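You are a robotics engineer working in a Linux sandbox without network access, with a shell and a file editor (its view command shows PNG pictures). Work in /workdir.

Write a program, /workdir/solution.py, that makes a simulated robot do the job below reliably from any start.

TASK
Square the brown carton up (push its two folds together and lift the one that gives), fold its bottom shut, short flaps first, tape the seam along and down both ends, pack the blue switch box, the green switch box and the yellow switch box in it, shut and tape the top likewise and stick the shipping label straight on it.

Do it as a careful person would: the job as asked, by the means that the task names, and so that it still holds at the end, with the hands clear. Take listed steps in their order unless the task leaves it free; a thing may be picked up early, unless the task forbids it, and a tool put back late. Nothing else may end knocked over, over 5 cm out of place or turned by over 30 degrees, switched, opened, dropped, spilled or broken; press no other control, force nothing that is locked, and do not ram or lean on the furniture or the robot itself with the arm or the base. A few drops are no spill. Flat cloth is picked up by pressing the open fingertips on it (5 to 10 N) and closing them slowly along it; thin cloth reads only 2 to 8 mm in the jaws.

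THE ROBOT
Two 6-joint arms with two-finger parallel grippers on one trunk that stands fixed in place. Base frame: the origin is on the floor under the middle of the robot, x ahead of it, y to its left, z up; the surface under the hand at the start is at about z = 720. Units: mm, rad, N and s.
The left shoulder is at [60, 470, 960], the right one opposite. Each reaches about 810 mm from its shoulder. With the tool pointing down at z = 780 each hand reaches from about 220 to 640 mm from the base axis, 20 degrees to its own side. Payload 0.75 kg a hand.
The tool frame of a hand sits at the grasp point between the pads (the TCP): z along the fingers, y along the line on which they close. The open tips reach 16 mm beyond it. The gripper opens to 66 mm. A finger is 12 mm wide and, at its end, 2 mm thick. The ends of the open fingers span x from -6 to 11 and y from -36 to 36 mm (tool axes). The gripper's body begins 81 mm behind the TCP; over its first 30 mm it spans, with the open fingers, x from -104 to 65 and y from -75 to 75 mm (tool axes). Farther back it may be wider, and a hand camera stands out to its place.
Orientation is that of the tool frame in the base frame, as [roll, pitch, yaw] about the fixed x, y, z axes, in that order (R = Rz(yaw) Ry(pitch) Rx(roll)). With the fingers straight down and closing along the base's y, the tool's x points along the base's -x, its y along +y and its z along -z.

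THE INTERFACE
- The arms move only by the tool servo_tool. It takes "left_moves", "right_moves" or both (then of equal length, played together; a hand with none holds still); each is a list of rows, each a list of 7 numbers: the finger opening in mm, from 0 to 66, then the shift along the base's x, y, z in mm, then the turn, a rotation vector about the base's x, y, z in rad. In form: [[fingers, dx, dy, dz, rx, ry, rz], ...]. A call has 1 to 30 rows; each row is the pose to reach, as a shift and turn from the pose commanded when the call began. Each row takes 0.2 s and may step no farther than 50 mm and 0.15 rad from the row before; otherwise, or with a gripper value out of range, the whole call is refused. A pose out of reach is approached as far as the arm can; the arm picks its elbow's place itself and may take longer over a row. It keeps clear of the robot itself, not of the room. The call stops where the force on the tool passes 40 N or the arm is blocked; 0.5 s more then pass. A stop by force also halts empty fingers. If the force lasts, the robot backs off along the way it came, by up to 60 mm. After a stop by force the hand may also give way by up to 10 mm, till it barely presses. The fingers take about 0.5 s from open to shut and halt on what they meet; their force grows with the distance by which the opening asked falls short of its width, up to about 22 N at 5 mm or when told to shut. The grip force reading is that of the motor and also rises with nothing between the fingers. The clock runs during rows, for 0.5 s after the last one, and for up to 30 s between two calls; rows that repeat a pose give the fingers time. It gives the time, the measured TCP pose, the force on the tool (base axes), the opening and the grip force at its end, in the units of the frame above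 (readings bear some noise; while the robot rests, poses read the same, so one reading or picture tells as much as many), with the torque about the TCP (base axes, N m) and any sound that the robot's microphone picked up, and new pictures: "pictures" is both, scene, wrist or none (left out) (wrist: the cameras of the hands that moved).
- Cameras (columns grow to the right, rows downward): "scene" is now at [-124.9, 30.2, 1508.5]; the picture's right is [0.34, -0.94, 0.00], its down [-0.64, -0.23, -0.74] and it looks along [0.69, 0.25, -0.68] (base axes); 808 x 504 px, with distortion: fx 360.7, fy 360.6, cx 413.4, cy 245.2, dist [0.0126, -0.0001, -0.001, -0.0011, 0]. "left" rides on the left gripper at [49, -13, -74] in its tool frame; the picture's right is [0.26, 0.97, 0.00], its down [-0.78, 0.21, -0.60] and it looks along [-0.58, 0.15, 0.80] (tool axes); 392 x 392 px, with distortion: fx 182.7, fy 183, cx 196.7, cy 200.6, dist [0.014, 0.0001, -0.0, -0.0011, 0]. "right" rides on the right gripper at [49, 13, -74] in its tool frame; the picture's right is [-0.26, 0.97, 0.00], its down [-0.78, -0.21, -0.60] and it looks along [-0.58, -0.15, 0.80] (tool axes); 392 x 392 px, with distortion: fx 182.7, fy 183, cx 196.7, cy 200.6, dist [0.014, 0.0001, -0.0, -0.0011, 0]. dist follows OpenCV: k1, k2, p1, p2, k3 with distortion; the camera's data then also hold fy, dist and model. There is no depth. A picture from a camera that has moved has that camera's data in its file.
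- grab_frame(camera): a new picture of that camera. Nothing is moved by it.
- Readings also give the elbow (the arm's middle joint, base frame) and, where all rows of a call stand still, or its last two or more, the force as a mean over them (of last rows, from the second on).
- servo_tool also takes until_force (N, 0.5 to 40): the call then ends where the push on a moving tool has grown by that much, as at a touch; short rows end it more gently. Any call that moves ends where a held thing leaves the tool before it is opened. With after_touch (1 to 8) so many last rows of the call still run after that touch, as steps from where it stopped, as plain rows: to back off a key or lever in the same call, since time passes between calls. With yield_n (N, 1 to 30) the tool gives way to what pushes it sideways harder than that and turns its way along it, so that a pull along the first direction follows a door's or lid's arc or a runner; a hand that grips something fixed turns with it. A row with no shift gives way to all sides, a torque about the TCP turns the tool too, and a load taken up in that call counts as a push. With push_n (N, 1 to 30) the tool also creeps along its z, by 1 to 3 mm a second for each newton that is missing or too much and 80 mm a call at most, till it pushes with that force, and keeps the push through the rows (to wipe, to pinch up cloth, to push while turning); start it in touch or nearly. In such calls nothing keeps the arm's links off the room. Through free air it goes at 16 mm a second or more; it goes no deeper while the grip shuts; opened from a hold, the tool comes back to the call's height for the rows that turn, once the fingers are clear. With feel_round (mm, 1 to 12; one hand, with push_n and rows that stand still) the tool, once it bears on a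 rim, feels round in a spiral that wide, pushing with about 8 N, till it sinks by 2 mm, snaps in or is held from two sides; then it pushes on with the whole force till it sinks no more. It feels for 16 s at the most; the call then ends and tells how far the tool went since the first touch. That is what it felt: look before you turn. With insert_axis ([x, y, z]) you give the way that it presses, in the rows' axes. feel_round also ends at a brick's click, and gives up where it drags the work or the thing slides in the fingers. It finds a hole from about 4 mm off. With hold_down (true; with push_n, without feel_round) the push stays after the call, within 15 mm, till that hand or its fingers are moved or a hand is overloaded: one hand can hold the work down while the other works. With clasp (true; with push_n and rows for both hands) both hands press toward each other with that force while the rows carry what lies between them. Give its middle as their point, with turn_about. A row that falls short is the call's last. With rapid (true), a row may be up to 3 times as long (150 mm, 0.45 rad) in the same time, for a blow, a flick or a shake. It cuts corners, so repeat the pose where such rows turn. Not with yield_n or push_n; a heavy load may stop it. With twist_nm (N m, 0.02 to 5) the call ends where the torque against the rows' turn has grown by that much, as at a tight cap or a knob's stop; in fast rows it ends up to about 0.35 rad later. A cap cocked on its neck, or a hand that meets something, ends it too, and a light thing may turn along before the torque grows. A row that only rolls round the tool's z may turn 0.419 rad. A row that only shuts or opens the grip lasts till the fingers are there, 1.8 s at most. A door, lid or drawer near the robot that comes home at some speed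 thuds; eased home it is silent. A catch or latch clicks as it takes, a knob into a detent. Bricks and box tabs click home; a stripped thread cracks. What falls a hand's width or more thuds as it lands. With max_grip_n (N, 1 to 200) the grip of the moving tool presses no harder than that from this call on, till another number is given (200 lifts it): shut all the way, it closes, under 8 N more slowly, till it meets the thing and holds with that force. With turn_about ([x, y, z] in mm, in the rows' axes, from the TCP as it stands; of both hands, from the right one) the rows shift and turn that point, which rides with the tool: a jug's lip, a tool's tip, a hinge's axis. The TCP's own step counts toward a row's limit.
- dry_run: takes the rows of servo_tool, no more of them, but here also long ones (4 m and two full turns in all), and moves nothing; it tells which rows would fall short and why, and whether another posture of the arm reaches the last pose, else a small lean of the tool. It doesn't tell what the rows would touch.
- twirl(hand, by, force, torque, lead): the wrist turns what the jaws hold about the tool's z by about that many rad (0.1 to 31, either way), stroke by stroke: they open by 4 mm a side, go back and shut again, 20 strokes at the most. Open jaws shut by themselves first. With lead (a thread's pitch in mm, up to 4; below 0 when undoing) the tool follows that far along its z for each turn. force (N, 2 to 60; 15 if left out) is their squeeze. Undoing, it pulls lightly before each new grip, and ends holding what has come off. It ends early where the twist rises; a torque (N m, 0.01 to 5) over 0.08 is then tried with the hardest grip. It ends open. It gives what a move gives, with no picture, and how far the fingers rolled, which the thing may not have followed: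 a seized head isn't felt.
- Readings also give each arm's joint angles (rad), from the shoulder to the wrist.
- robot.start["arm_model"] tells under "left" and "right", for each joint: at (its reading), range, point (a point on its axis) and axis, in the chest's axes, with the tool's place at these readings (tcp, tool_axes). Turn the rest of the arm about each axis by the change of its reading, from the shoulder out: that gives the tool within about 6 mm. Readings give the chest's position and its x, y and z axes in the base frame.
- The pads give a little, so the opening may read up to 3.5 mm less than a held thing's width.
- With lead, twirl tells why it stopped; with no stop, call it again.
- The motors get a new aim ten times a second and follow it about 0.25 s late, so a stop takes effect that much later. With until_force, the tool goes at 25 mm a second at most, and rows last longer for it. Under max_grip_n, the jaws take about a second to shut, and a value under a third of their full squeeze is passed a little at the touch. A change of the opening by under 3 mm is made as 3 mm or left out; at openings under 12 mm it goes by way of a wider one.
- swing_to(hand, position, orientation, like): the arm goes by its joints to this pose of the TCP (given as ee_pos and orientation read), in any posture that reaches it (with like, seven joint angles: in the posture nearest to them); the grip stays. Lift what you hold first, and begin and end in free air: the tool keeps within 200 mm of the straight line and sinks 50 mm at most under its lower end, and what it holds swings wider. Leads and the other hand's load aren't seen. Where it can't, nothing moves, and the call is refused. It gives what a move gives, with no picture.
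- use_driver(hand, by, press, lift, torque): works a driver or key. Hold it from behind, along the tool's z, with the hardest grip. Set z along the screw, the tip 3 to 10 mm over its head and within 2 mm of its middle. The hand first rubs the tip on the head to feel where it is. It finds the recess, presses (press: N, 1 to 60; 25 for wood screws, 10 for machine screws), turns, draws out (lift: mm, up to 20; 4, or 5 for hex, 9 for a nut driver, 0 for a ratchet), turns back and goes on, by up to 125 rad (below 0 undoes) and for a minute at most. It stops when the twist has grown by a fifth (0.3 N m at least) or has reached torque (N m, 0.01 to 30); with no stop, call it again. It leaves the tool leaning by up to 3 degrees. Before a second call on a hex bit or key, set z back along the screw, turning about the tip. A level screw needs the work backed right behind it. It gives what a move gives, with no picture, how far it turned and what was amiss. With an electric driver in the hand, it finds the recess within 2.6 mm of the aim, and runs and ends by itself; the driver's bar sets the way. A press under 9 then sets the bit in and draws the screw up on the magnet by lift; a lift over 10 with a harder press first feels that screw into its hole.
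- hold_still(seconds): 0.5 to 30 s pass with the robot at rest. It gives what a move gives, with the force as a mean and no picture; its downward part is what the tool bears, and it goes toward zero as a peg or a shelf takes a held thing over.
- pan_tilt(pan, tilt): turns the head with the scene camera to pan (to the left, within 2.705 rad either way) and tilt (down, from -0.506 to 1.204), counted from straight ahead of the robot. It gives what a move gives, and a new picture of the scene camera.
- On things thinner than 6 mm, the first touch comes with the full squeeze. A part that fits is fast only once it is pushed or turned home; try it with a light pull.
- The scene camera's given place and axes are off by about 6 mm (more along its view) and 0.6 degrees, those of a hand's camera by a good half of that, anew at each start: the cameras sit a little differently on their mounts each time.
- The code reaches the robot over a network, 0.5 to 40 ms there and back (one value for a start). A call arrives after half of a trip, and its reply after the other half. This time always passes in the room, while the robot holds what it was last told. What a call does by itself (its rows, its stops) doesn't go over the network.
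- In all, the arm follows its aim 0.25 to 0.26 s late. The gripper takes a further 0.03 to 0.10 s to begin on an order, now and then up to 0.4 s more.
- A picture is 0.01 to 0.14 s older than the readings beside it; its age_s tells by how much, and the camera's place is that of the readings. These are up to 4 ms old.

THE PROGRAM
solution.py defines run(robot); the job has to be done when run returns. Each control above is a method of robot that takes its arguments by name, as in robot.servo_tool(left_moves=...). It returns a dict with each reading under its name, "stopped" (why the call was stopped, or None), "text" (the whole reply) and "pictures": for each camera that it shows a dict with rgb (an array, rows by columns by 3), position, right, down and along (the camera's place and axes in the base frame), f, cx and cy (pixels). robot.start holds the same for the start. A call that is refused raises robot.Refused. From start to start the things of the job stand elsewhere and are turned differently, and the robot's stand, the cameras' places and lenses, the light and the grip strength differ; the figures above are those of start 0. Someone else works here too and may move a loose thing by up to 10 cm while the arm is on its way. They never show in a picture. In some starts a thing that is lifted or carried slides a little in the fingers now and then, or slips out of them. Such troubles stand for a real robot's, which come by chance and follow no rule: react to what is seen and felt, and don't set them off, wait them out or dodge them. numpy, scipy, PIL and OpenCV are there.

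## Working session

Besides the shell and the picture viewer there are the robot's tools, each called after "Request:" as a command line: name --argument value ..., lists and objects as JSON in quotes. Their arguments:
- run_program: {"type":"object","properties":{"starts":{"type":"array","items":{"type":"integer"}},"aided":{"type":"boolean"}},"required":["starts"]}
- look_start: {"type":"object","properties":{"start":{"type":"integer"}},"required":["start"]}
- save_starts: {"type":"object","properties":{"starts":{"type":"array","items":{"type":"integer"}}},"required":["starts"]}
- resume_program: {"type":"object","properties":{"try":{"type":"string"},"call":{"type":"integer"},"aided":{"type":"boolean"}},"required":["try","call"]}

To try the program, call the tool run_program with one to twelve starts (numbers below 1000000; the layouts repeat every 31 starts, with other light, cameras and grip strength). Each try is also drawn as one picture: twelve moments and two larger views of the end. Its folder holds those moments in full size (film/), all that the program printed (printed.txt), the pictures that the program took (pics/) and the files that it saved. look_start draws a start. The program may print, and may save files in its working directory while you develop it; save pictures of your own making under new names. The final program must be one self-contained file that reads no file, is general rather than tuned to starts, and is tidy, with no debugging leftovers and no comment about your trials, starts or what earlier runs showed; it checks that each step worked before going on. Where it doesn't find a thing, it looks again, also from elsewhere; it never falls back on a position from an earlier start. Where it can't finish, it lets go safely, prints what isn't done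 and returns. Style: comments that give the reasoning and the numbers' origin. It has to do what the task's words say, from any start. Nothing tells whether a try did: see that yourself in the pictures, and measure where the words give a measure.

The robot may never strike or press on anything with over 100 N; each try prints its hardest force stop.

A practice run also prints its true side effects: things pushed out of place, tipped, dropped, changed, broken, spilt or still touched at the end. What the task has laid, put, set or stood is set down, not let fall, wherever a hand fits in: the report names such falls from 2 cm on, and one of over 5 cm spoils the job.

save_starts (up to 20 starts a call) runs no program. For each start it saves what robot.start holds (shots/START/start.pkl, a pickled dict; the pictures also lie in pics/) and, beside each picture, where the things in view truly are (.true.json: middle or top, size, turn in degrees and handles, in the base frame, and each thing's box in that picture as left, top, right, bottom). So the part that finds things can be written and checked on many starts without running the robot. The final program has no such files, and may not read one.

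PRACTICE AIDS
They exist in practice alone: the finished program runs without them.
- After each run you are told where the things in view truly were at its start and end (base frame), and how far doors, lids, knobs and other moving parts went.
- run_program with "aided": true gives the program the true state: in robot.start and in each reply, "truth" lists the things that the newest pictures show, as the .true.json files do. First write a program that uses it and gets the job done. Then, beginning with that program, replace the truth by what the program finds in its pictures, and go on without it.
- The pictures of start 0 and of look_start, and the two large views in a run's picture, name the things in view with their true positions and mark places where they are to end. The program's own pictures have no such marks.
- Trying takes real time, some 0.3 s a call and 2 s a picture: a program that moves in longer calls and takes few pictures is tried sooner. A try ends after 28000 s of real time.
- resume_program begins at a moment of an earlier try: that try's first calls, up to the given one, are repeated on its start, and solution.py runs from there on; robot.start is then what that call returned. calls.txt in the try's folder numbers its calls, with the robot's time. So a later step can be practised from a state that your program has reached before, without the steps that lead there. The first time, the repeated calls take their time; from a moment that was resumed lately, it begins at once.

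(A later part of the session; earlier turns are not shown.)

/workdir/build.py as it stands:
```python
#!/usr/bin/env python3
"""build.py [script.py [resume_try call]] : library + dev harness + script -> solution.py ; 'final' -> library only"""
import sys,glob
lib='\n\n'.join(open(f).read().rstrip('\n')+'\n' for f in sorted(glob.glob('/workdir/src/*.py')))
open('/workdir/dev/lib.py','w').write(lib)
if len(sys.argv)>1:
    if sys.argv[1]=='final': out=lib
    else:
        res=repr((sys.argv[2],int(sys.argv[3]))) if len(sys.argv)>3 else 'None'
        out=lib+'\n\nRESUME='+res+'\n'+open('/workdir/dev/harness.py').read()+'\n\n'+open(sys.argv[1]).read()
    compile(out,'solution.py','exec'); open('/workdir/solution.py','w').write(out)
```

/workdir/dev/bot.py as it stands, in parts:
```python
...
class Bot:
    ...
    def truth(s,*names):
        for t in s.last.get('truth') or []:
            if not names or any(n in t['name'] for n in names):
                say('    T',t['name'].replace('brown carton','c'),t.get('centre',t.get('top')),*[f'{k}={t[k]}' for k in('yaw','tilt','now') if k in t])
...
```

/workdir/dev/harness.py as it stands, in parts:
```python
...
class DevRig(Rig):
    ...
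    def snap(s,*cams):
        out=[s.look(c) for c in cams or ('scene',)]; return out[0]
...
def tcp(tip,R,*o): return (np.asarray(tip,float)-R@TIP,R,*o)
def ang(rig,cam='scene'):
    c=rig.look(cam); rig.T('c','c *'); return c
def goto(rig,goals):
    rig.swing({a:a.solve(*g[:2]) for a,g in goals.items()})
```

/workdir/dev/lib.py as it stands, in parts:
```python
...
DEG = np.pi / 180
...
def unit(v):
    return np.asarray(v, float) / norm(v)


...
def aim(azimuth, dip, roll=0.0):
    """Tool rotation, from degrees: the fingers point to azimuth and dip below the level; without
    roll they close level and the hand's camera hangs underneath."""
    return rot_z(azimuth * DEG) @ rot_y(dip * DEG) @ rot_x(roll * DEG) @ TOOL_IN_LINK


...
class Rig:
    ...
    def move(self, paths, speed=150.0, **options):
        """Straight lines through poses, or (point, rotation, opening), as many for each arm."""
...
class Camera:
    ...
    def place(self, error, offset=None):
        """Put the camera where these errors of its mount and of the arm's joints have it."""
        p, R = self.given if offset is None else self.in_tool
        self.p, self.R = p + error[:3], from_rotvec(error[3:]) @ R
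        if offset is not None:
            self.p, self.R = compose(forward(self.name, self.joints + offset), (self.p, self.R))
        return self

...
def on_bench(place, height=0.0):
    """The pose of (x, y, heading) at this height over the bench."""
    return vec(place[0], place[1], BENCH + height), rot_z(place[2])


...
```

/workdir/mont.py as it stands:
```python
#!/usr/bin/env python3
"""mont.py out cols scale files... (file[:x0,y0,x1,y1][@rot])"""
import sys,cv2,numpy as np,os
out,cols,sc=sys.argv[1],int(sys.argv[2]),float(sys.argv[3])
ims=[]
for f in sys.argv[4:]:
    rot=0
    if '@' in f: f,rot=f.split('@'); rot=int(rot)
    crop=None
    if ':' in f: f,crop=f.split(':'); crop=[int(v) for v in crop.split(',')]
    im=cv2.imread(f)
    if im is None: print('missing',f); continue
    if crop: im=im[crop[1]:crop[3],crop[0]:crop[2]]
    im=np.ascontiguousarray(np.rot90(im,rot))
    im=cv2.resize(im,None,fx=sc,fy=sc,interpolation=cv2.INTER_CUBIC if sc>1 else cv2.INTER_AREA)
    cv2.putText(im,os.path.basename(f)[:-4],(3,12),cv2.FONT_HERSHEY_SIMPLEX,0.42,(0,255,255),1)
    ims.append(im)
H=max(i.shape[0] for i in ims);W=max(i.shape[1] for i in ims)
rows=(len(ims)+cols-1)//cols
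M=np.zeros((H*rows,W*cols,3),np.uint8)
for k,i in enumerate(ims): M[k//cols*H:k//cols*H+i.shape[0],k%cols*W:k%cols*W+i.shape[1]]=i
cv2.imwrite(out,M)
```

View /workdir/v/a.png

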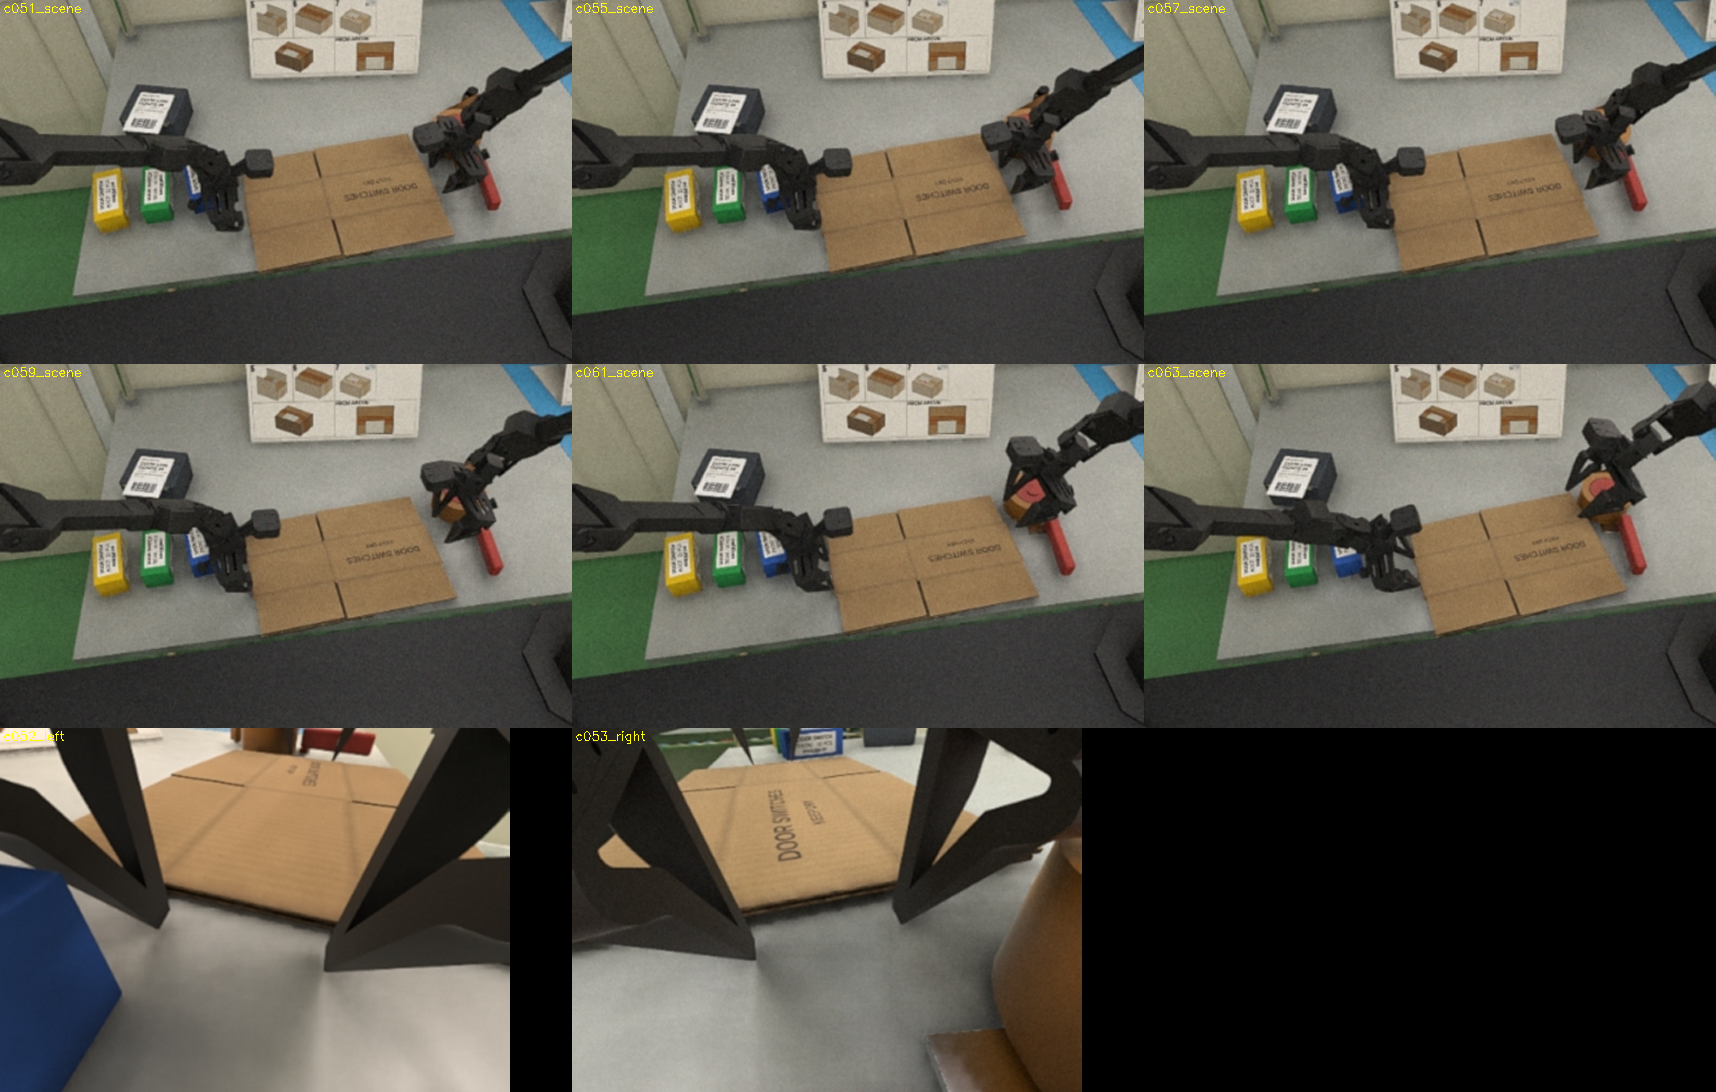

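```bash
cd /workdir; cat > dev/s2.py <<'E'
def main(rig):
    L,Rr=rig.arms; place=rig.mem['places']['carton']; p0,Rc=on_bench(place); az=place[2]/DEG; ex=Rc[:,0]
    def hands(th,shift,dl,dr,gap=0,up=0,hl=3):
        a=p0+ex*(shift-110-2-gap)+Z*(hl+up); b=p0+ex*(shift+110+160*np.cos(th*DEG)+2+gap)+Z*(max(160*np.sin(th*DEG)-8,2)+up)
        Ra,Rb=aim(az,dl),aim(az+180,dr)
        return {L:tcp(a-7*ex,Ra),Rr:tcp(b+7*ex,Rb)}
    P=lambda *hs:{a:[h[a] for h in hs] for a in rig.arms}
    goto(rig,hands(2,0,82,86,5,120))
    rig.move(P(hands(2,0,82,86,5,25)))
    rig.move(P(hands(2,0,82,86,5,0)),60)
    push=lambda th,f:{L:f*unit(ex*(220+160*np.cos(th*DEG))+Z*0),Rr:-f*ex}
    rig.move(P(hands(2,-3,80,82,-2,0)),30,push=push(0,8)); ang(rig); rig.snap('left','right')
    for th,sh,dl,dr,f in ((6,-3,80,78,8),(12,-3,78,75,6),(25,5,72,70,4),(45,25,65,60,3),(70,50,52,50,2),(90,70,45,45,2)):
        rig.move(P(hands(th,sh,dl,dr,-2)),60,push=push(th,f)); ang(rig)
    rig.snap('left','right')
    for th in (80,65,45):
        rig.move(P(hands(th,70,45,45,-2)),60); ang(rig)
E
python3 build.py dev/s2.py 009_start1 41
cat > show.sh <<'E'
#!/bin/bash
# show.sh RUN [cols scale crop] : log + montage of scene pictures
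d=$(ls -d /workdir/runs/$1* | head -1); cut -c1-${W:-175} $d/log.txt | tail -${N:-60}
python3 /workdir/mont.py /workdir/v/a.png ${2:-4} ${3:-1} $(ls $d/c*_scene.png | tail -${M:-12} | sed "s/\$/:${4:-180,100,620,400}/")
E
chmod +x show.sh
```

```text
(no output)
```

Request:
resume_program --try "009_start1" --call 41 --aided true

```text
start 1: the program ran to its end; ended at 85 s after 27 calls; force stops 0; side effects: ship carton left is still touched; picture: runs/011_start1/film.png
truly, at the start (base frame, mm): blue switch box middle [446.0, 123.0, 743.0], turned 10.0 degrees; brown carton inside top [331.0, -77.0, 803.0], turned -87.0 degrees; green switch box middle [434.0, 207.0, 743.0], turned 2.0 degrees; yellow switch box middle [428.0, 296.0, 743.0], turned 9.0 degrees; shipping label middle [609.0, 221.0, 795.0], turned -105.0 degrees; brown carton left wall middle [373.0, -44.0, 728.0], turned to 2.0 degrees (shut 90.0, open 0.0); brown carton left bottom flap middle [286.0, -49.0, 728.0], turned to 0.0 degrees (shut 90.0, open 0.0); brown carton front bottom flap middle [284.0, -80.0, 722.0], turned to 0.0 degrees (shut 90.0, open 0.0); brown carton left top flap middle [461.0, -39.0, 728.0], turned to 0.0 degrees (shut 90.0, open 0.0); brown carton front top flap middle [466.0, -69.0, 722.0], turned to 0.0 degrees (shut 90.0, open 0.0); brown carton back wall middle [385.0, -234.0, 731.0], turned to 178.0 degrees (shut 90.0, open 0.0); brown carton back bottom flap middle [293.0, -239.0, 731.0], turned to 0.0 degrees (shut 90.0, open 0.0); brown carton back top flap middle [476.0, -229.0, 731.0], turned to 0.0 degrees (shut 90.0, open 0.0); label feeder middle [634.0, 214.0, 757.0], turned -105.0 degrees
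truly, at the end (base frame, mm): brown carton middle [396.0, -131.0, 722.0], turned -85.0 degrees; blue switch box middle [446.0, 123.0, 743.0], turned 10.0 degrees; brown carton inside top [351.0, -135.0, 803.0], turned -85.0 degrees; green switch box middle [434.0, 207.0, 743.0], turned 2.0 degrees; yellow switch box middle [428.0, 296.0, 743.0], turned 9.0 degrees; shipping label middle [609.0, 221.0, 795.0], turned -105.0 degrees; brown carton left wall middle [393.0, -101.0, 728.0], turned to 2.0 degrees (shut 90.0, open 0.0); brown carton left bottom flap middle [306.0, -109.0, 728.0], turned to 0.0 degrees (shut 90.0, open 0.0); brown carton left top flap middle [480.0, -93.0, 728.0], turned to 0.0 degrees (shut 90.0, open 0.0); brown carton right wall middle [413.0, -321.0, 725.0], turned to 2.0 degrees (shut 90.0, open 0.0); red tape gun middle [451.0, -448.0, 749.0], turned -10.0 degrees; brown carton back wall middle [411.0, -290.0, 731.0], turned to 178.0 degrees (shut 90.0, open 0.0); brown carton front bottom flap middle [305.0, -140.0, 722.0], turned to 0.1 degrees (shut 90.0, open 0.0); brown carton front top flap middle [487.0, -123.0, 722.0], turned to 0.1 degrees (shut 90.0, open 0.0); brown carton back bottom flap middle [320.0, -299.0, 731.0], turned to 0.0 degrees (shut 90.0, open 0.0); brown carton back top flap middle [502.0, -282.0, 731.0], turned to 0.0 degrees (shut 90.0, open 0.0)
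truly, parts that move: brown carton left wall turns from 90 (shut) to 0 (open) degrees: 2 at the start, 2 to 2 on the way, 2 at the end; brown carton left bottom flap turns from 90 (shut) to 0 (open) degrees: 0 at the start, 0 to 0 on the way, 0 at the end; brown carton front bottom flap turns from 90 (shut) to 0 (open) degrees: 0 at the start, 0 to 0.1 on the way, 0.1 at the end; brown carton left top flap turns from 90 (shut) to 0 (open) degrees: 0 at the start, 0 to 0 on the way, 0 at the end; brown carton front top flap turns from 90 (shut) to 0 (open) degrees: 0 at the start, 0 to 0.1 on the way, 0.1 at the end; brown carton back wall turns from 90 (shut) to 0 (open) degrees: 178 at the start, 178 to 178 on the way, 178 at the end; brown carton back bottom flap turns from 90 (shut) to 0 (open) degrees: 0 at the start, 0 to 0 on the way, 0 at the end; brown carton back top flap turns from 90 (shut) to 0 (open) degrees: 0 at the start, 0 to 0 on the way, 0 at the end
```

```bash
cd /workdir; ./show.sh 011
```

```text
#42 t69.7 l tip[367.4  50.5 840.4] e[-4.2  1.1 -2.6] a[ 0.1  0.  -0.4] F[-3.1  3.1  0.9] w66.0 
#42 t69.7 r tip[ 397.1 -359.6  841.6] e[ 0.2 -1.9 -0.4] a[ 0.1 -0.1 -0. ] F[0.8 0.2 0.7] w66.0 
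#43 t71.0 l tip[370.5  48.3 745.9] e[-1.1 -1.1 -2.1] a[-0.1  0.1 -0.2] F[ 0.3 -1.5  1.1] w66.0 
#43 t71.0 r tip[ 394.5 -356.2  746.2] e[-2.3  1.6 -0.8] a[ 0.  -0.2  0.2] F[0.5 0.  0.5] w66.0 
#44 t72.1 l tip[370.1  48.9 721.4] e[-1.5 -0.5 -1.6] a[-0.1  0.1 -0.3] F[-1.9  1.7  1.2] w66.0 
#44 t72.1 r tip[ 394.7 -356.1  721.1] e[-2.1  1.6 -0.9] a[-0.  -0.   0.4] F[-1.6 -1.   1.3] w66.0 
#45 t73.2 l tip[374.4  43.1 726.6] e[ 2.4 -2.2  3.6] a[-0.5 -0.5 -0.3] F[ 2.8 -2.2 -2. ] w66.0 
#45 t73.2 r tip[ 395.3 -347.8  721.1] e[-1.   0.  -0.9] a[-0.2 -0.3  0.4] F[ 0.6 -1.3  1.7] w66.0 
   T#46 babo=0 bato=0 bawa=178 frbo=0 frto=0 c inside[332, -74, 804] yaw-87 tiltNone lebo=0 leto=0 lewa=2 rito=-0 riwa=2
#49 t74.2 l tip[373.9  42.1 726.8] e[ 1.9 -3.1  3.8] a[-0.7 -0.4 -0.2] F[ 2.5 -4.2 -2.5] w66.0 
#49 t74.2 r tip[ 396.7 -345.1  729.9] e[0.4 1.9 1.1] a[ 0.  -0.4  0.4] F[ 2.4  0.4 -2.6] w66.0 
   T#50 c[376, -69, 722] yaw-87 tilt0 bawa=178 frbo=0 frto=0 c inside[332, -72, 803] yaw-87 tiltNone lebo=0 leto=0 lewa=2 ribo=-0 rito=-0 riwa=2
#51 t75.2 l tip[372.4  40.8 727.2] e[ 0.4 -4.5  4.2] a[-0.3 -0.4 -0.3] F[ 3.8 -4.9 -2.4] w66.0 
#51 t75.2 r tip[ 395.6 -341.5  744.5] e[-0.3  2.9 -0.8] a[0.  0.1 0.3] F[ 2.4  0.6 -1.7] w66.0 
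   T#52 c[376, -69, 722] yaw-87 tilt0 bawa=178 frbo=0 frto=0 c inside[332, -72, 803] yaw-87 tiltNone lebo=0 leto=0 lewa=2 ribo=-0 rito=-0 riwa=2
#53 t76.5 l tip[374.7  36.3 727. ] e[ 2.1 -1.   4. ] a[-0.5 -0.8 -0.3] F[ 2.4 -2.9 -0.6] w66.0 
#53 t76.5 r tip[ 395.8 -339.4  779.1] e[ 0.   1.5 -0.5] a[-0.1 -0.2  0.2] F[ 2.2  0.9 -1.9] w66.0 
   T#54 c[377, -74, 722] yaw-87 tilt0 bawa=178 frbo=0 frto=0 c inside[333, -76, 803] yaw-87 tiltNone lebo=0 leto=0 lewa=2 ribo=-0 rito=-0 riwa=2
#55 t78.0 l tip[378.   18.3 728.7] e[4.3 0.9 5.6] a[-0.4 -0.6 -0.1] F[-0.6  4.3  9.4] w66.0 
#55 t78.0 r tip[ 395.7 -327.6  826.7] e[0.7 1.4 1.6] a[-0.1 -0.4  0.4] F[-0.2 -0.5 -2.2] w66.0 
   T#56 c[382, -86, 722] yaw-87 tilt0 bawa=178 frbo=0 frto=0 c inside[338, -89, 803] yaw-87 tiltNone lebo=0 leto=0 lewa=2 ribo=-0 rito=-0 riwa=2
#57 t79.5 l tip[381.9  -8.2 730.3] e[ 6.6 -0.6  7.2] a[-0.6 -0.9 -0.2] F[-0.2  2.9  9.6] w66.0 
#57 t79.5 r tip[ 395.7 -296.6  862.8] e[ 2.6 -1.   0.4] a[-0.  -0.6 -0. ] F[ 1.5 -0.5 -1.8] w66.0 
   T#58 c[389, -112, 722] yaw-85 tilt0 babo=0 bato=0 bawa=178 frbo=0 frto=0 c inside[345, -116, 803] yaw-85 tiltNone lebo=0 leto=0 lewa=2 ribo=-0 riwa=2
#59 t80.7 l tip[387.9 -26.1 730.4] e[11.3  1.6  7.2] a[-0.8 -0.7  0.5] F[-2.9  9.1 12.5] w66.0 
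#59 t80.7 r tip[ 390.9 -261.4  871.4] e[ 0.1 -0.4 -0.5] a[-0.2 -0.   0. ] F[-2.8 -0.3  1.2] w66.0 
   T#60 c[395, -131, 722] yaw-85 tilt0 babo=0 bato=0 bawa=178 frbo=0 frto=0 c inside[351, -135, 803] yaw-85 tiltNone lebo=0 leto=0 lewa=2 ribo=-0 riwa=2
#63 t81.9 l tip[388.  -26.2 730.5] e[11.4  1.5  7.3] a[-0.9 -0.7  0.6] F[-1.8  6.5  9.9] w66.0 
#63 t81.9 r tip[ 392.  -289.2  867.9] e[-0.6 -0.5 -1.7] a[ 0. -0. -0.] F[0.1 1.1 0.1] w66.0 
   T#64 c[396, -131, 722] yaw-85 tilt0 babo=0 bato=0 bawa=178 frbo=0 frto=0 c inside[351, -135, 803] yaw-85 tiltNone lebo=0 leto=0 lewa=2
#65 t83.3 l tip[388.5 -26.7 731.1] e[11.8  0.9  8. ] a[-1.  -0.8  0.6] F[-2.2  5.8  8.8] w66.0 
#65 t83.3 r tip[ 393.2 -329.   854.4] e[-1.7 -0.5 -2.6] a[-0.   0.7  0. ] F[-1.7 -0.1  0.8] w66.0 
   T#66 c[396, -131, 722] yaw-85 tilt0 babo=0 bato=0 bawa=178 frbo=0 frto=0 c inside[351, -135, 803] yaw-85 tiltNone lebo=0 leto=0 lewa=2
#67 t84.9 l tip[388.5 -26.7 731.1] e[11.8  0.9  8. ] a[-1.  -0.7  0.7] F[-2.2  5.7  8.3] w66.0 
#67 t84.9 r tip[ 397.6 -373.3  824.5] e[-0.1  0.6 -0.6] a[-0.1  0.1  0.1] F[-1.8  0.4  0.7] w66.0 
   T#68 c[396, -131, 722] yaw-85 tilt0 babo=0 bato=0 bawa=178 frbo=0 frto=0 c inside[351, -135, 803] yaw-85 tiltNone lebo=0 leto=0 lewa=2
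real time 39 cpu 2
```

View /workdir/v/a.png

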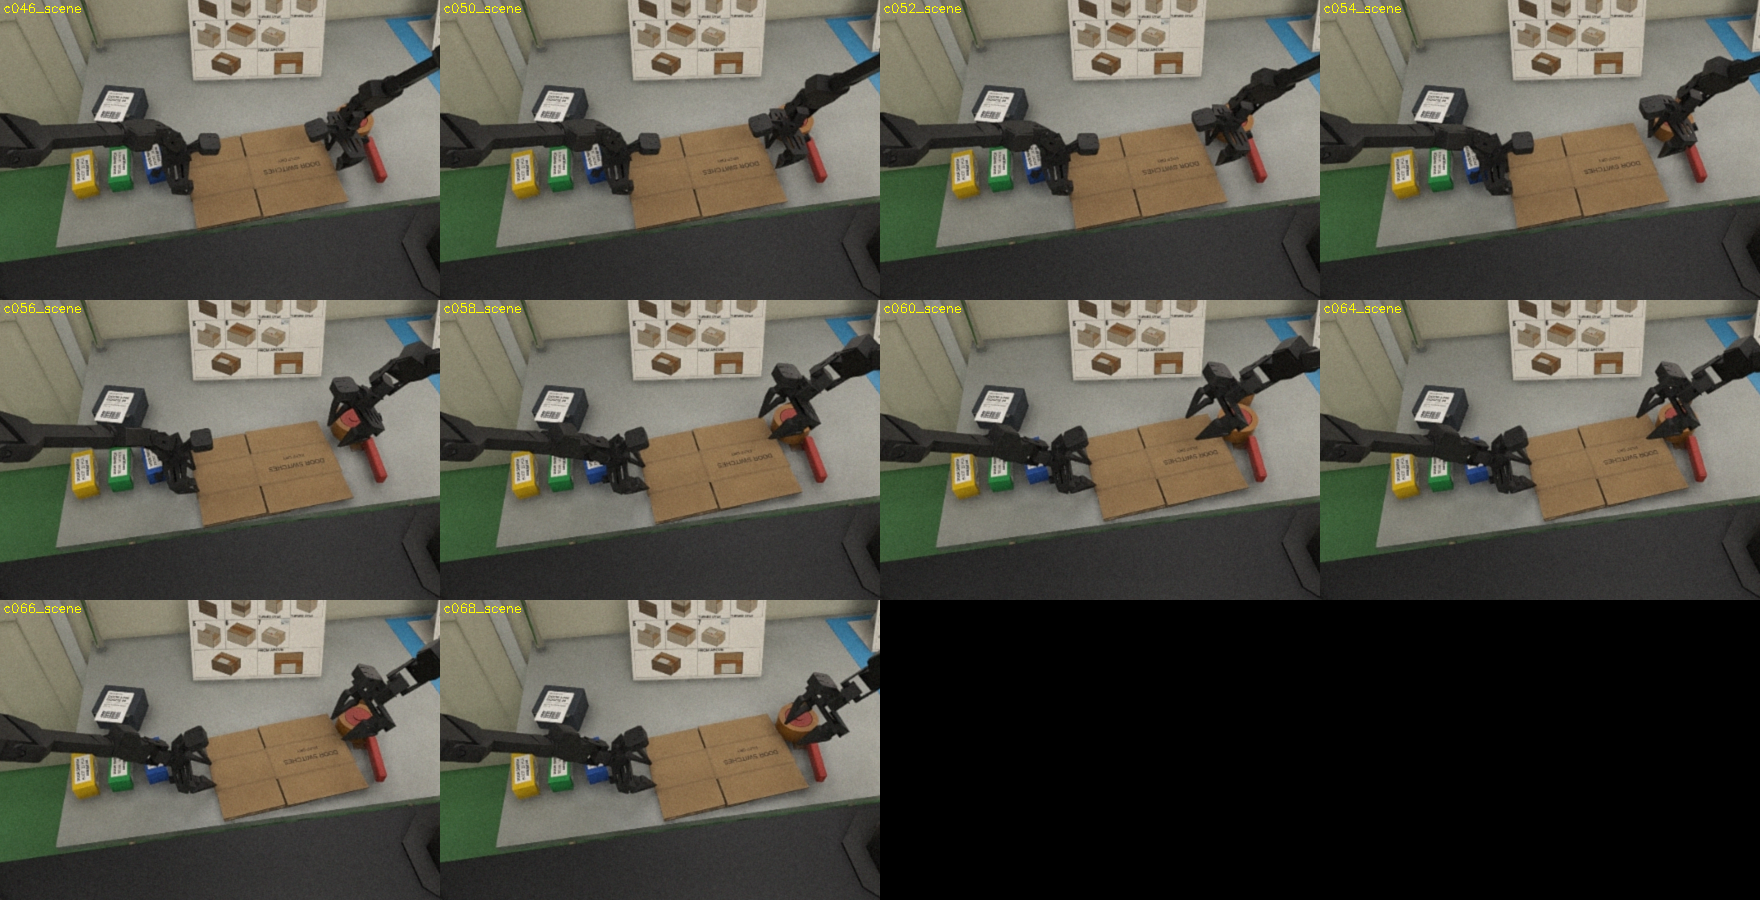

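```bash
cd /workdir; cat > dev/s2.py <<'E'
def main(rig):
    L,Rr=rig.arms; place=rig.mem['places']['carton']; p0,Rc=on_bench(place); az=place[2]/DEG; ex=Rc[:,0]
    def hands(th,shift,dl,dr,gap=0,up=0,hl=2):
        a=p0+ex*(shift-110-gap)+Z*(hl+up); b=p0+ex*(shift+110+160*np.cos(th*DEG)+gap)+Z*(max(160*np.sin(th*DEG)-6,2)+up)
        Ra,Rb=aim(az,dl),aim(az+180,dr)
        return {L:tcp(a-6*ex,Ra),Rr:tcp(b+6*ex,Rb)}
    P=lambda *hs:{a:[h[a] for h in hs] for a in rig.arms}
    goto(rig,hands(2,0,80,80,8,120))
    rig.move(P(hands(2,0,80,80,8,25)))
    rig.move(P(hands(2,0,80,80,8,0)),60)
    for g in (0,-3,-6,-9):
        rig.move(P(hands(2,0,80,80,g,0)),30)
    ang(rig); rig.snap('left','right')
    for th,sh,dl,dr,g in ((6,0,80,80,-9),(12,0,80,78,-9),(25,5,78,72,-8),(45,35,72,60,-6),(70,70,62,50,-4),(90,95,52,45,-3)):
        rig.move(P(hands(th,sh,dl,dr,g)),60); ang(rig)
        if rig.truth['c left wall']['now']<th/3: return
    rig.snap('left','right')
    for th in (80,65,45):
        rig.move(P(hands(th,95,52,45,-2)),60); ang(rig)
E
python3 build.py dev/s2.py 009_start1 41
```

```text
(no output)
```

Request:
resume_program --try "009_start1" --call 41 --aided true

```text
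start 1: the program ran to its end; ended at 77 s after 14 calls; force stops 0; side effects: ship carton is still touched; ship carton back is still touched; ship carton left is still touched; picture: runs/012_start1/film.png
truly, at the start (base frame, mm): blue switch box middle [446.0, 123.0, 743.0], turned 10.0 degrees; brown carton inside top [331.0, -77.0, 803.0], turned -87.0 degrees; green switch box middle [434.0, 207.0, 743.0], turned 2.0 degrees; yellow switch box middle [428.0, 296.0, 743.0], turned 9.0 degrees; shipping label middle [609.0, 221.0, 795.0], turned -105.0 degrees; brown carton left wall middle [373.0, -44.0, 728.0], turned to 2.0 degrees (shut 90.0, open 0.0); brown carton left bottom flap middle [286.0, -49.0, 728.0], turned to 0.0 degrees (shut 90.0, open 0.0); brown carton front bottom flap middle [284.0, -80.0, 722.0], turned to 0.0 degrees (shut 90.0, open 0.0); brown carton left top flap middle [461.0, -39.0, 728.0], turned to 0.0 degrees (shut 90.0, open 0.0); brown carton front top flap middle [466.0, -69.0, 722.0], turned to 0.0 degrees (shut 90.0, open 0.0); brown carton back wall middle [385.0, -234.0, 731.0], turned to 178.0 degrees (shut 90.0, open 0.0); brown carton back bottom flap middle [293.0, -239.0, 731.0], turned to 0.0 degrees (shut 90.0, open 0.0); brown carton back top flap middle [476.0, -229.0, 731.0], turned to 0.0 degrees (shut 90.0, open 0.0); label feeder middle [634.0, 214.0, 757.0], turned -105.0 degrees
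truly, at the end (base frame, mm): brown carton middle [376.0, -74.0, 729.0], turned -87.0 degrees; blue switch box middle [446.0, 123.0, 743.0], turned 10.0 degrees; brown carton inside top [331.0, -71.0, 810.0], turned -87.0 degrees; green switch box middle [434.0, 207.0, 743.0], turned 2.0 degrees; yellow switch box middle [428.0, 296.0, 743.0], turned 9.0 degrees; shipping label middle [609.0, 221.0, 795.0], turned -105.0 degrees; brown carton left wall middle [374.0, -43.0, 734.0], turned to 2.0 degrees (shut 90.0, open 0.0); brown carton right wall middle [387.0, -263.0, 744.0], turned to 2.0 degrees (shut 90.0, open 0.0); brown carton back wall middle [385.0, -232.0, 749.0], turned to 178.0 degrees (shut 90.0, open 0.0); brown carton left top flap middle [462.0, -38.0, 734.0], turned to 0.0 degrees (shut 90.0, open 0.0); red tape gun middle [449.0, -437.0, 749.0], turned -5.0 degrees; brown carton right bottom flap middle [300.0, -268.0, 744.0], turned to -0.0 degrees (shut 90.0, open 0.0); brown carton right top flap middle [474.0, -258.0, 744.0], turned to -0.0 degrees (shut 90.0, open 0.0); brown carton left bottom flap middle [287.0, -48.0, 733.0], turned to 0.0 degrees (shut 90.0, open 0.0); brown carton front top flap middle [467.0, -69.0, 729.0], turned to 0.0 degrees (shut 90.0, open 0.0); brown carton back bottom flap middle [294.0, -238.0, 749.0], turned to 0.0 degrees (shut 90.0, open 0.0)
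truly, parts that move: brown carton left wall turns from 90 (shut) to 0 (open) degrees: 2 at the start, 2 to 2 on the way, 2 at the end; brown carton left bottom flap turns from 90 (shut) to 0 (open) degrees: 0 at the start, 0 to 0 on the way, 0 at the end; brown carton front bottom flap turns from 90 (shut) to 0 (open) degrees: 0 at the start, 0 to 0 on the way, 0 at the end; brown carton left top flap turns from 90 (shut) to 0 (open) degrees: 0 at the start, 0 to 0 on the way, 0 at the end; brown carton front top flap turns from 90 (shut) to 0 (open) degrees: 0 at the start, 0 to 0 on the way, 0 at the end; brown carton back wall turns from 90 (shut) to 0 (open) degrees: 178 at the start, 178 to 178 on the way, 178 at the end; brown carton back bottom flap turns from 90 (shut) to 0 (open) degrees: 0 at the start, 0 to 0 on the way, 0 at the end; brown carton back top flap turns from 90 (shut) to 0 (open) degrees: 0 at the start, 0 to 0 on the way, 0 at the end
```

```bash
cd /workdir; M=8 ./show.sh 012 4 0.9
```

```text
#42 t69.5 l tip[370.3  50.4 840.2] e[-1.3  0.9 -1.8] a[ 0.3  0.  -0.4] F[-3.1  2.9  0.9] w66.0 
#42 t69.5 r tip[ 396.9 -360.3  841.5] e[ 0.2 -2.6 -0.5] a[-0.2  0.1 -0.2] F[0.8 0.2 0.7] w66.0 
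#43 t70.8 l tip[371.1  49.2 745.6] e[-0.4 -0.2 -1.4] a[-0.   0.2 -0.3] F[ 0.3 -1.5  1.1] w66.0 
#43 t70.8 r tip[ 394.6 -356.3  745.7] e[-2.2  1.4 -1.3] a[0.  0.1 0.3] F[ 0.1 -0.2  1.5] w66.0 
#44 t71.9 l tip[370.8  50.1 720.8] e[-0.8  0.6 -1.2] a[ 0.2  0.2 -0.3] F[-5.5  5.5  6. ] w65.7 
#44 t71.9 r tip[ 395.7 -356.7  721.6] e[-1.   1.1 -0.4] a[0.  0.1 0.1] F[-2.  -0.9  1.8] w66.0 
#45 t72.8 l tip[373.3  44.4 721. ] e[ 1.2  2.9 -1. ] a[0.3 0.1 0.5] F[-2.7  3.9  1.3] w66.0 
#45 t72.8 r tip[ 395.9 -350.1  721.3] e[-0.4 -0.3 -0.7] a[0.1 0.1 0.2] F[-2.3 -0.4  2. ] w66.0 
#46 t73.5 l tip[372.4  41.2 721.3] e[ 0.1  2.7 -0.7] a[ 0.4  0.  -0. ] F[-2.9  3.6  1.7] w66.0 
#46 t73.5 r tip[ 396.4 -349.   720.9] e[ 0.3 -2.2 -1.1] a[0. 0. 0.] F[-2.9 -2.5  2.6] w66.0 
#47 t74.2 l tip[374.4  41.2 720.9] e[ 1.9  5.6 -1.1] a[ 0.7  0.1 -0. ] F[-3.4  6.7  1.6] w66.0 
#47 t74.2 r tip[ 396.1 -349.3  720.5] e[ 0.2 -5.6 -1.5] a[-0.1  0.1 -0. ] F[-5.1 -4.8  5.7] w66.0 
#48 t74.9 l tip[377.8  41.3 721.1] e[ 5.1  8.6 -0.9] a[1.  0.1 0.1] F[-3.7  9.9  2.7] w66.0 
#48 t74.9 r tip[ 395.9 -348.9  720.5] e[ 0.2 -8.1 -1.5] a[-0.1  0.1  0.1] F[-5.3 -6.3  6.6] w66.0 
   T#49 babo=0 bato=0 bawa=178 frbo=0 frto=0 c inside[331, -77, 804] yaw-87 tiltNone lebo=0 leto=0 lewa=2 rito=-0 riwa=2
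#52 t75.9 l tip[378.3  41.4 720.8] e[ 5.7  8.7 -1.2] a[1.  0.1 0.1] F[-3.7  8.6  3.4] w66.0 
#52 t75.9 r tip[ 396.8 -348.9  729. ] e[ 1.1 -8.8 -1.8] a[-0.5  0.1 -0. ] F[ 1.2 -4.  -3. ] w66.0 
   T#53 c[376, -74, 724] yaw-87 tilt1 babo=0 bawa=178 frto=0 c inside[331, -75, 806] yaw-87 tiltNone lebo=0 leto=0 lewa=2 ribo=-0 rito=-0 riwa=2
#54 t76.8 l tip[378.3  41.4 720.8] e[ 5.7  8.7 -1.2] a[1.  0.1 0.1] F[-1.9  7.7  4.6] w66.0 
#54 t76.8 r tip[ 396.8 -347.5  746.1] e[ 1.2 -9.9 -1.1] a[-0.6 -0.3 -0. ] F[ 3.2 -4.9 -2.6] w66.0 
   T#55 c[376, -74, 729] yaw-87 tilt4 babo=0 bawa=178 frto=0 c inside[331, -71, 810] yaw-87 tiltNone lebo=0 leto=0 lewa=2 ribo=-0 rito=-0 riwa=2
real time 20 cpu 1
```

View /workdir/v/a.png

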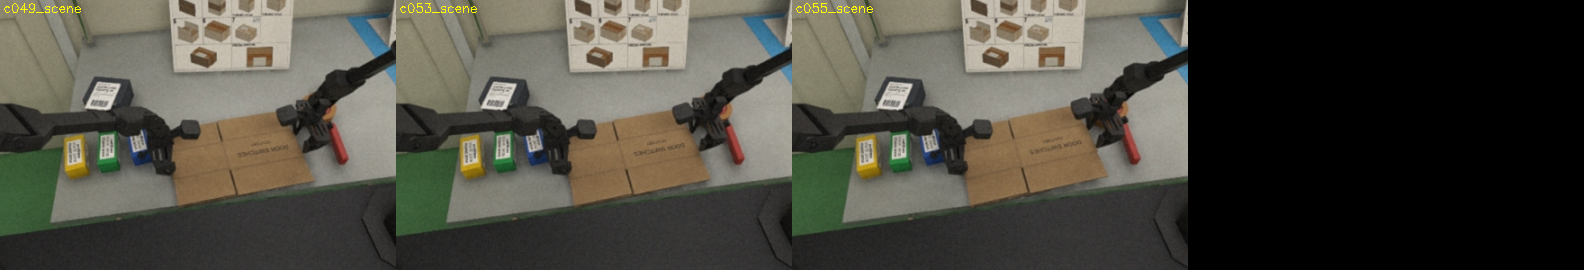

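```bash
cd /workdir; cat > dev/s2.py <<'E'
def main(rig):
    L,Rr=rig.arms; place=rig.mem['places']['carton']; p0,Rc=on_bench(place); az=place[2]/DEG; ex=Rc[:,0]
    def hands(th,shift,dl,dr,gap=0,up=0,hl=2):
        a=p0+ex*(shift-110-gap)+Z*(hl+up); b=p0+ex*(shift+110+160*np.cos(th*DEG)+gap)+Z*(max(160*np.sin(th*DEG)-6,2)+up)
        Ra,Rb=aim(az,dl),aim(az+180,dr)
        return {L:tcp(a-6*ex,Ra),Rr:tcp(b+6*ex,Rb)}
    P=lambda *hs:{a:[h[a] for h in hs] for a in rig.arms}
    for f in (8,12,16,20,25,30):
        rig.move(P(hands(12,0,80,78,0)),60,push={L:f*ex,Rr:-f*ex}); ang(rig)
        if rig.truth['c left wall']['now']>8: break
    else: return
    for th,sh,dl,dr,f in ((25,5,78,72,12),(45,35,72,60,8),(70,70,62,50,6),(90,95,52,45,5)):
        rig.move(P(hands(th,sh,dl,dr,0)),60,push={L:f*ex,Rr:-f*ex}); ang(rig)
        if rig.truth['c left wall']['now']<th/3: return
    rig.snap('left','right')
    for th in (80,65,45):
        rig.move(P(hands(th,95,52,45,-2)),60); ang(rig)
E
python3 build.py dev/s2.py 012_start1 55
```

```text
(no output)
```

Request:
resume_program --try "012_start1" --call 55 --aided true

```text
start 1: the program ran to its end; ended at 81 s after 12 calls; force stops 0; side effects: ship carton right is still touched; ship carton left is still touched; ship carton back is still touched; picture: runs/013_start1/film.png
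truly, at the start (base frame, mm): blue switch box middle [446.0, 123.0, 743.0], turned 10.0 degrees; brown carton inside top [331.0, -77.0, 803.0], turned -87.0 degrees; green switch box middle [434.0, 207.0, 743.0], turned 2.0 degrees; yellow switch box middle [428.0, 296.0, 743.0], turned 9.0 degrees; shipping label middle [609.0, 221.0, 795.0], turned -105.0 degrees; brown carton left wall middle [373.0, -44.0, 728.0], turned to 2.0 degrees (shut 90.0, open 0.0); brown carton left bottom flap middle [286.0, -49.0, 728.0], turned to 0.0 degrees (shut 90.0, open 0.0); brown carton front bottom flap middle [284.0, -80.0, 722.0], turned to 0.0 degrees (shut 90.0, open 0.0); brown carton left top flap middle [461.0, -39.0, 728.0], turned to 0.0 degrees (shut 90.0, open 0.0); brown carton front top flap middle [466.0, -69.0, 722.0], turned to 0.0 degrees (shut 90.0, open 0.0); brown carton back wall middle [385.0, -234.0, 731.0], turned to 178.0 degrees (shut 90.0, open 0.0); brown carton back bottom flap middle [293.0, -239.0, 731.0], turned to 0.0 degrees (shut 90.0, open 0.0); brown carton back top flap middle [476.0, -229.0, 731.0], turned to 0.0 degrees (shut 90.0, open 0.0); label feeder middle [634.0, 214.0, 757.0], turned -105.0 degrees
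truly, at the end (base frame, mm): blue switch box middle [446.0, 123.0, 743.0], turned 10.0 degrees; brown carton inside top [333.0, -73.0, 815.0], turned -87.0 degrees; green switch box middle [434.0, 207.0, 743.0], turned 2.0 degrees; yellow switch box middle [428.0, 296.0, 743.0], turned 9.0 degrees; shipping label middle [609.0, 221.0, 795.0], turned -105.0 degrees; brown carton left wall middle [376.0, -45.0, 738.0], turned to 2.0 degrees (shut 90.0, open 0.0); brown carton right wall middle [387.0, -265.0, 747.0], turned to 2.0 degrees (shut 90.0, open 0.0); brown carton back wall middle [386.0, -234.0, 751.0], turned to 178.0 degrees (shut 90.0, open 0.0); brown carton left top flap middle [463.0, -41.0, 737.0], turned to 0.0 degrees (shut 90.0, open 0.0); red tape gun middle [449.0, -437.0, 749.0], turned -5.0 degrees; brown carton right bottom flap middle [300.0, -269.0, 747.0], turned to -0.0 degrees (shut 90.0, open 0.0); brown carton right top flap middle [475.0, -260.0, 746.0], turned to -0.0 degrees (shut 90.0, open 0.0); brown carton left bottom flap middle [289.0, -50.0, 738.0], turned to 0.0 degrees (shut 90.0, open 0.0); brown carton front top flap middle [469.0, -71.0, 732.0], turned to -0.0 degrees (shut 90.0, open 0.0); brown carton back bottom flap middle [295.0, -239.0, 752.0], turned to 0.0 degrees (shut 90.0, open 0.0); brown carton back top flap middle [477.0, -230.0, 751.0], turned to 0.0 degrees (shut 90.0, open 0.0)
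truly, parts that move: brown carton left wall turns from 90 (shut) to 0 (open) degrees: 2 at the start, 2 to 2 on the way, 2 at the end; brown carton left bottom flap turns from 90 (shut) to 0 (open) degrees: 0 at the start, 0 to 0 on the way, 0 at the end; brown carton front bottom flap turns from 90 (shut) to 0 (open) degrees: 0 at the start, 0 to 0 on the way, 0 at the end; brown carton left top flap turns from 90 (shut) to 0 (open) degrees: 0 at the start, 0 to 0 on the way, 0 at the end; brown carton front top flap turns from 90 (shut) to 0 (open) degrees: 0 at the start, 0 to 0 on the way, -0 at the end; brown carton back wall turns from 90 (shut) to 0 (open) degrees: 178 at the start, 178 to 178 on the way, 178 at the end; brown carton back bottom flap turns from 90 (shut) to 0 (open) degrees: 0 at the start, 0 to 0 on the way, 0 at the end; brown carton back top flap turns from 90 (shut) to 0 (open) degrees: 0 at the start, 0 to 0 on the way, 0 at the end
```

```bash
cd /workdir; M=8 ./show.sh 013 4 0.9; head -3 runs/012_start1/calls.txt;  tail -3 runs/012_start1/calls.txt
```

```text
#56 t77.6 l tip[377.6  41.  724.1] e[ 5.4 -0.4  2.1] a[-0.1 -0.5  0.2] F[ 3.4 -2.8 -2.6] w66.0 
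#56 t77.6 r tip[ 396.5 -347.4  747.9] e[ 0.3 -1.   0.6] a[ 0.1 -0.3  0. ] F[ 3.  -1.  -3.7] w66.0 
   T#57 babo=0 bato=0 bawa=178 frbo=0 frto=0 c inside[331, -71, 812] yaw-87 tiltNone lebo=0 leto=0 lewa=2 rito=-0 riwa=2
#58 t78.4 l tip[377.6  40.8 724.7] e[ 5.4 -0.6  2.7] a[-0.2 -0.5  0.2] F[ 3.9  0.1 -3.2] w66.0 
#58 t78.4 r tip[ 396.5 -347.1  747.9] e[ 0.3 -0.8  0.7] a[ 0.1 -0.3 -0. ] F[ 1.1 -2.6 -2.6] w66.0 
   T#59 babo=0 bato=0 bawa=178 frbo=0 frto=0 c inside[331, -71, 812] yaw-87 tiltNone lebo=0 leto=0 lewa=2 rito=-0 riwa=2
#60 t79.2 l tip[378.4  41.1 724.8] e[ 6.2 -0.1  2.8] a[-0.4 -0.3  0.1] F[ 2.1  1.7 -3.5] w66.0 
#60 t79.2 r tip[ 396.6 -347.5  747.9] e[ 0.4 -1.2  0.7] a[ 0.1 -0.3 -0.1] F[ 1.5 -3.8 -3. ] w66.0 
   T#61 babo=0 bato=0 bawa=178 frbo=0 frto=0 c inside[332, -71, 813] yaw-87 tiltNone lebo=0 leto=0 lewa=2 rito=-0 riwa=2
#62 t79.9 l tip[379.  40. 726.] e[ 6.8 -1.2  4. ] a[-0.8 -0.5  0.1] F[ 3.4  0.7 -3.5] w66.0 
#62 t79.9 r tip[ 396.4 -348.1  747.9] e[ 0.3 -1.8  0.7] a[ 0.1 -0.2 -0. ] F[ 1.7 -3.9 -2.4] w66.0 
   T#63 babo=0 bato=0 bawa=178 frbo=0 frto=0 c inside[332, -72, 813] yaw-87 tiltNone lebo=0 leto=0 lewa=2 rito=-0 riwa=2
#64 t80.7 l tip[379.3  39.6 727.1] e[ 7.1 -1.6  5.1] a[-0.8 -0.6  0.1] F[ 0.3  4.9 -4.5] w66.0 
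#64 t80.7 r tip[ 396.7 -348.8  747.9] e[ 0.5 -2.5  0.7] a[ 0.1 -0.2 -0.2] F[ 2.8 -5.6 -2.2] w66.0 
   T#65 babo=0 bato=0 bawa=178 frbo=0 frto=0 c inside[332, -72, 814] yaw-87 tiltNone lebo=0 leto=0 lewa=2 rito=-0 riwa=2
#66 t81.4 l tip[379.7  39.8 727.2] e[ 7.3 -1.4  5.1] a[-0.9 -0.7  0.1] F[ 2.1  4.9 -4. ] w66.0 
#66 t81.4 r tip[ 397.3 -349.4  748.6] e[ 1.1 -3.1  1.4] a[ 0.2 -0.3 -0.3] F[ 1.9 -6.2 -2.6] w66.0 
   T#67 babo=0 bato=0 bawa=178 frbo=0 frto=-0 c inside[333, -73, 815] yaw-87 tiltNone lebo=0 leto=0 lewa=2 rito=-0 riwa=2
real time 20 cpu 1
1 0.8 s swing_to
2 1.5 s swing_to
3 5.4 s servo_tool
53 75.9 s grab_frame
54 76.8 s servo_tool
55 76.8 s grab_frame
```

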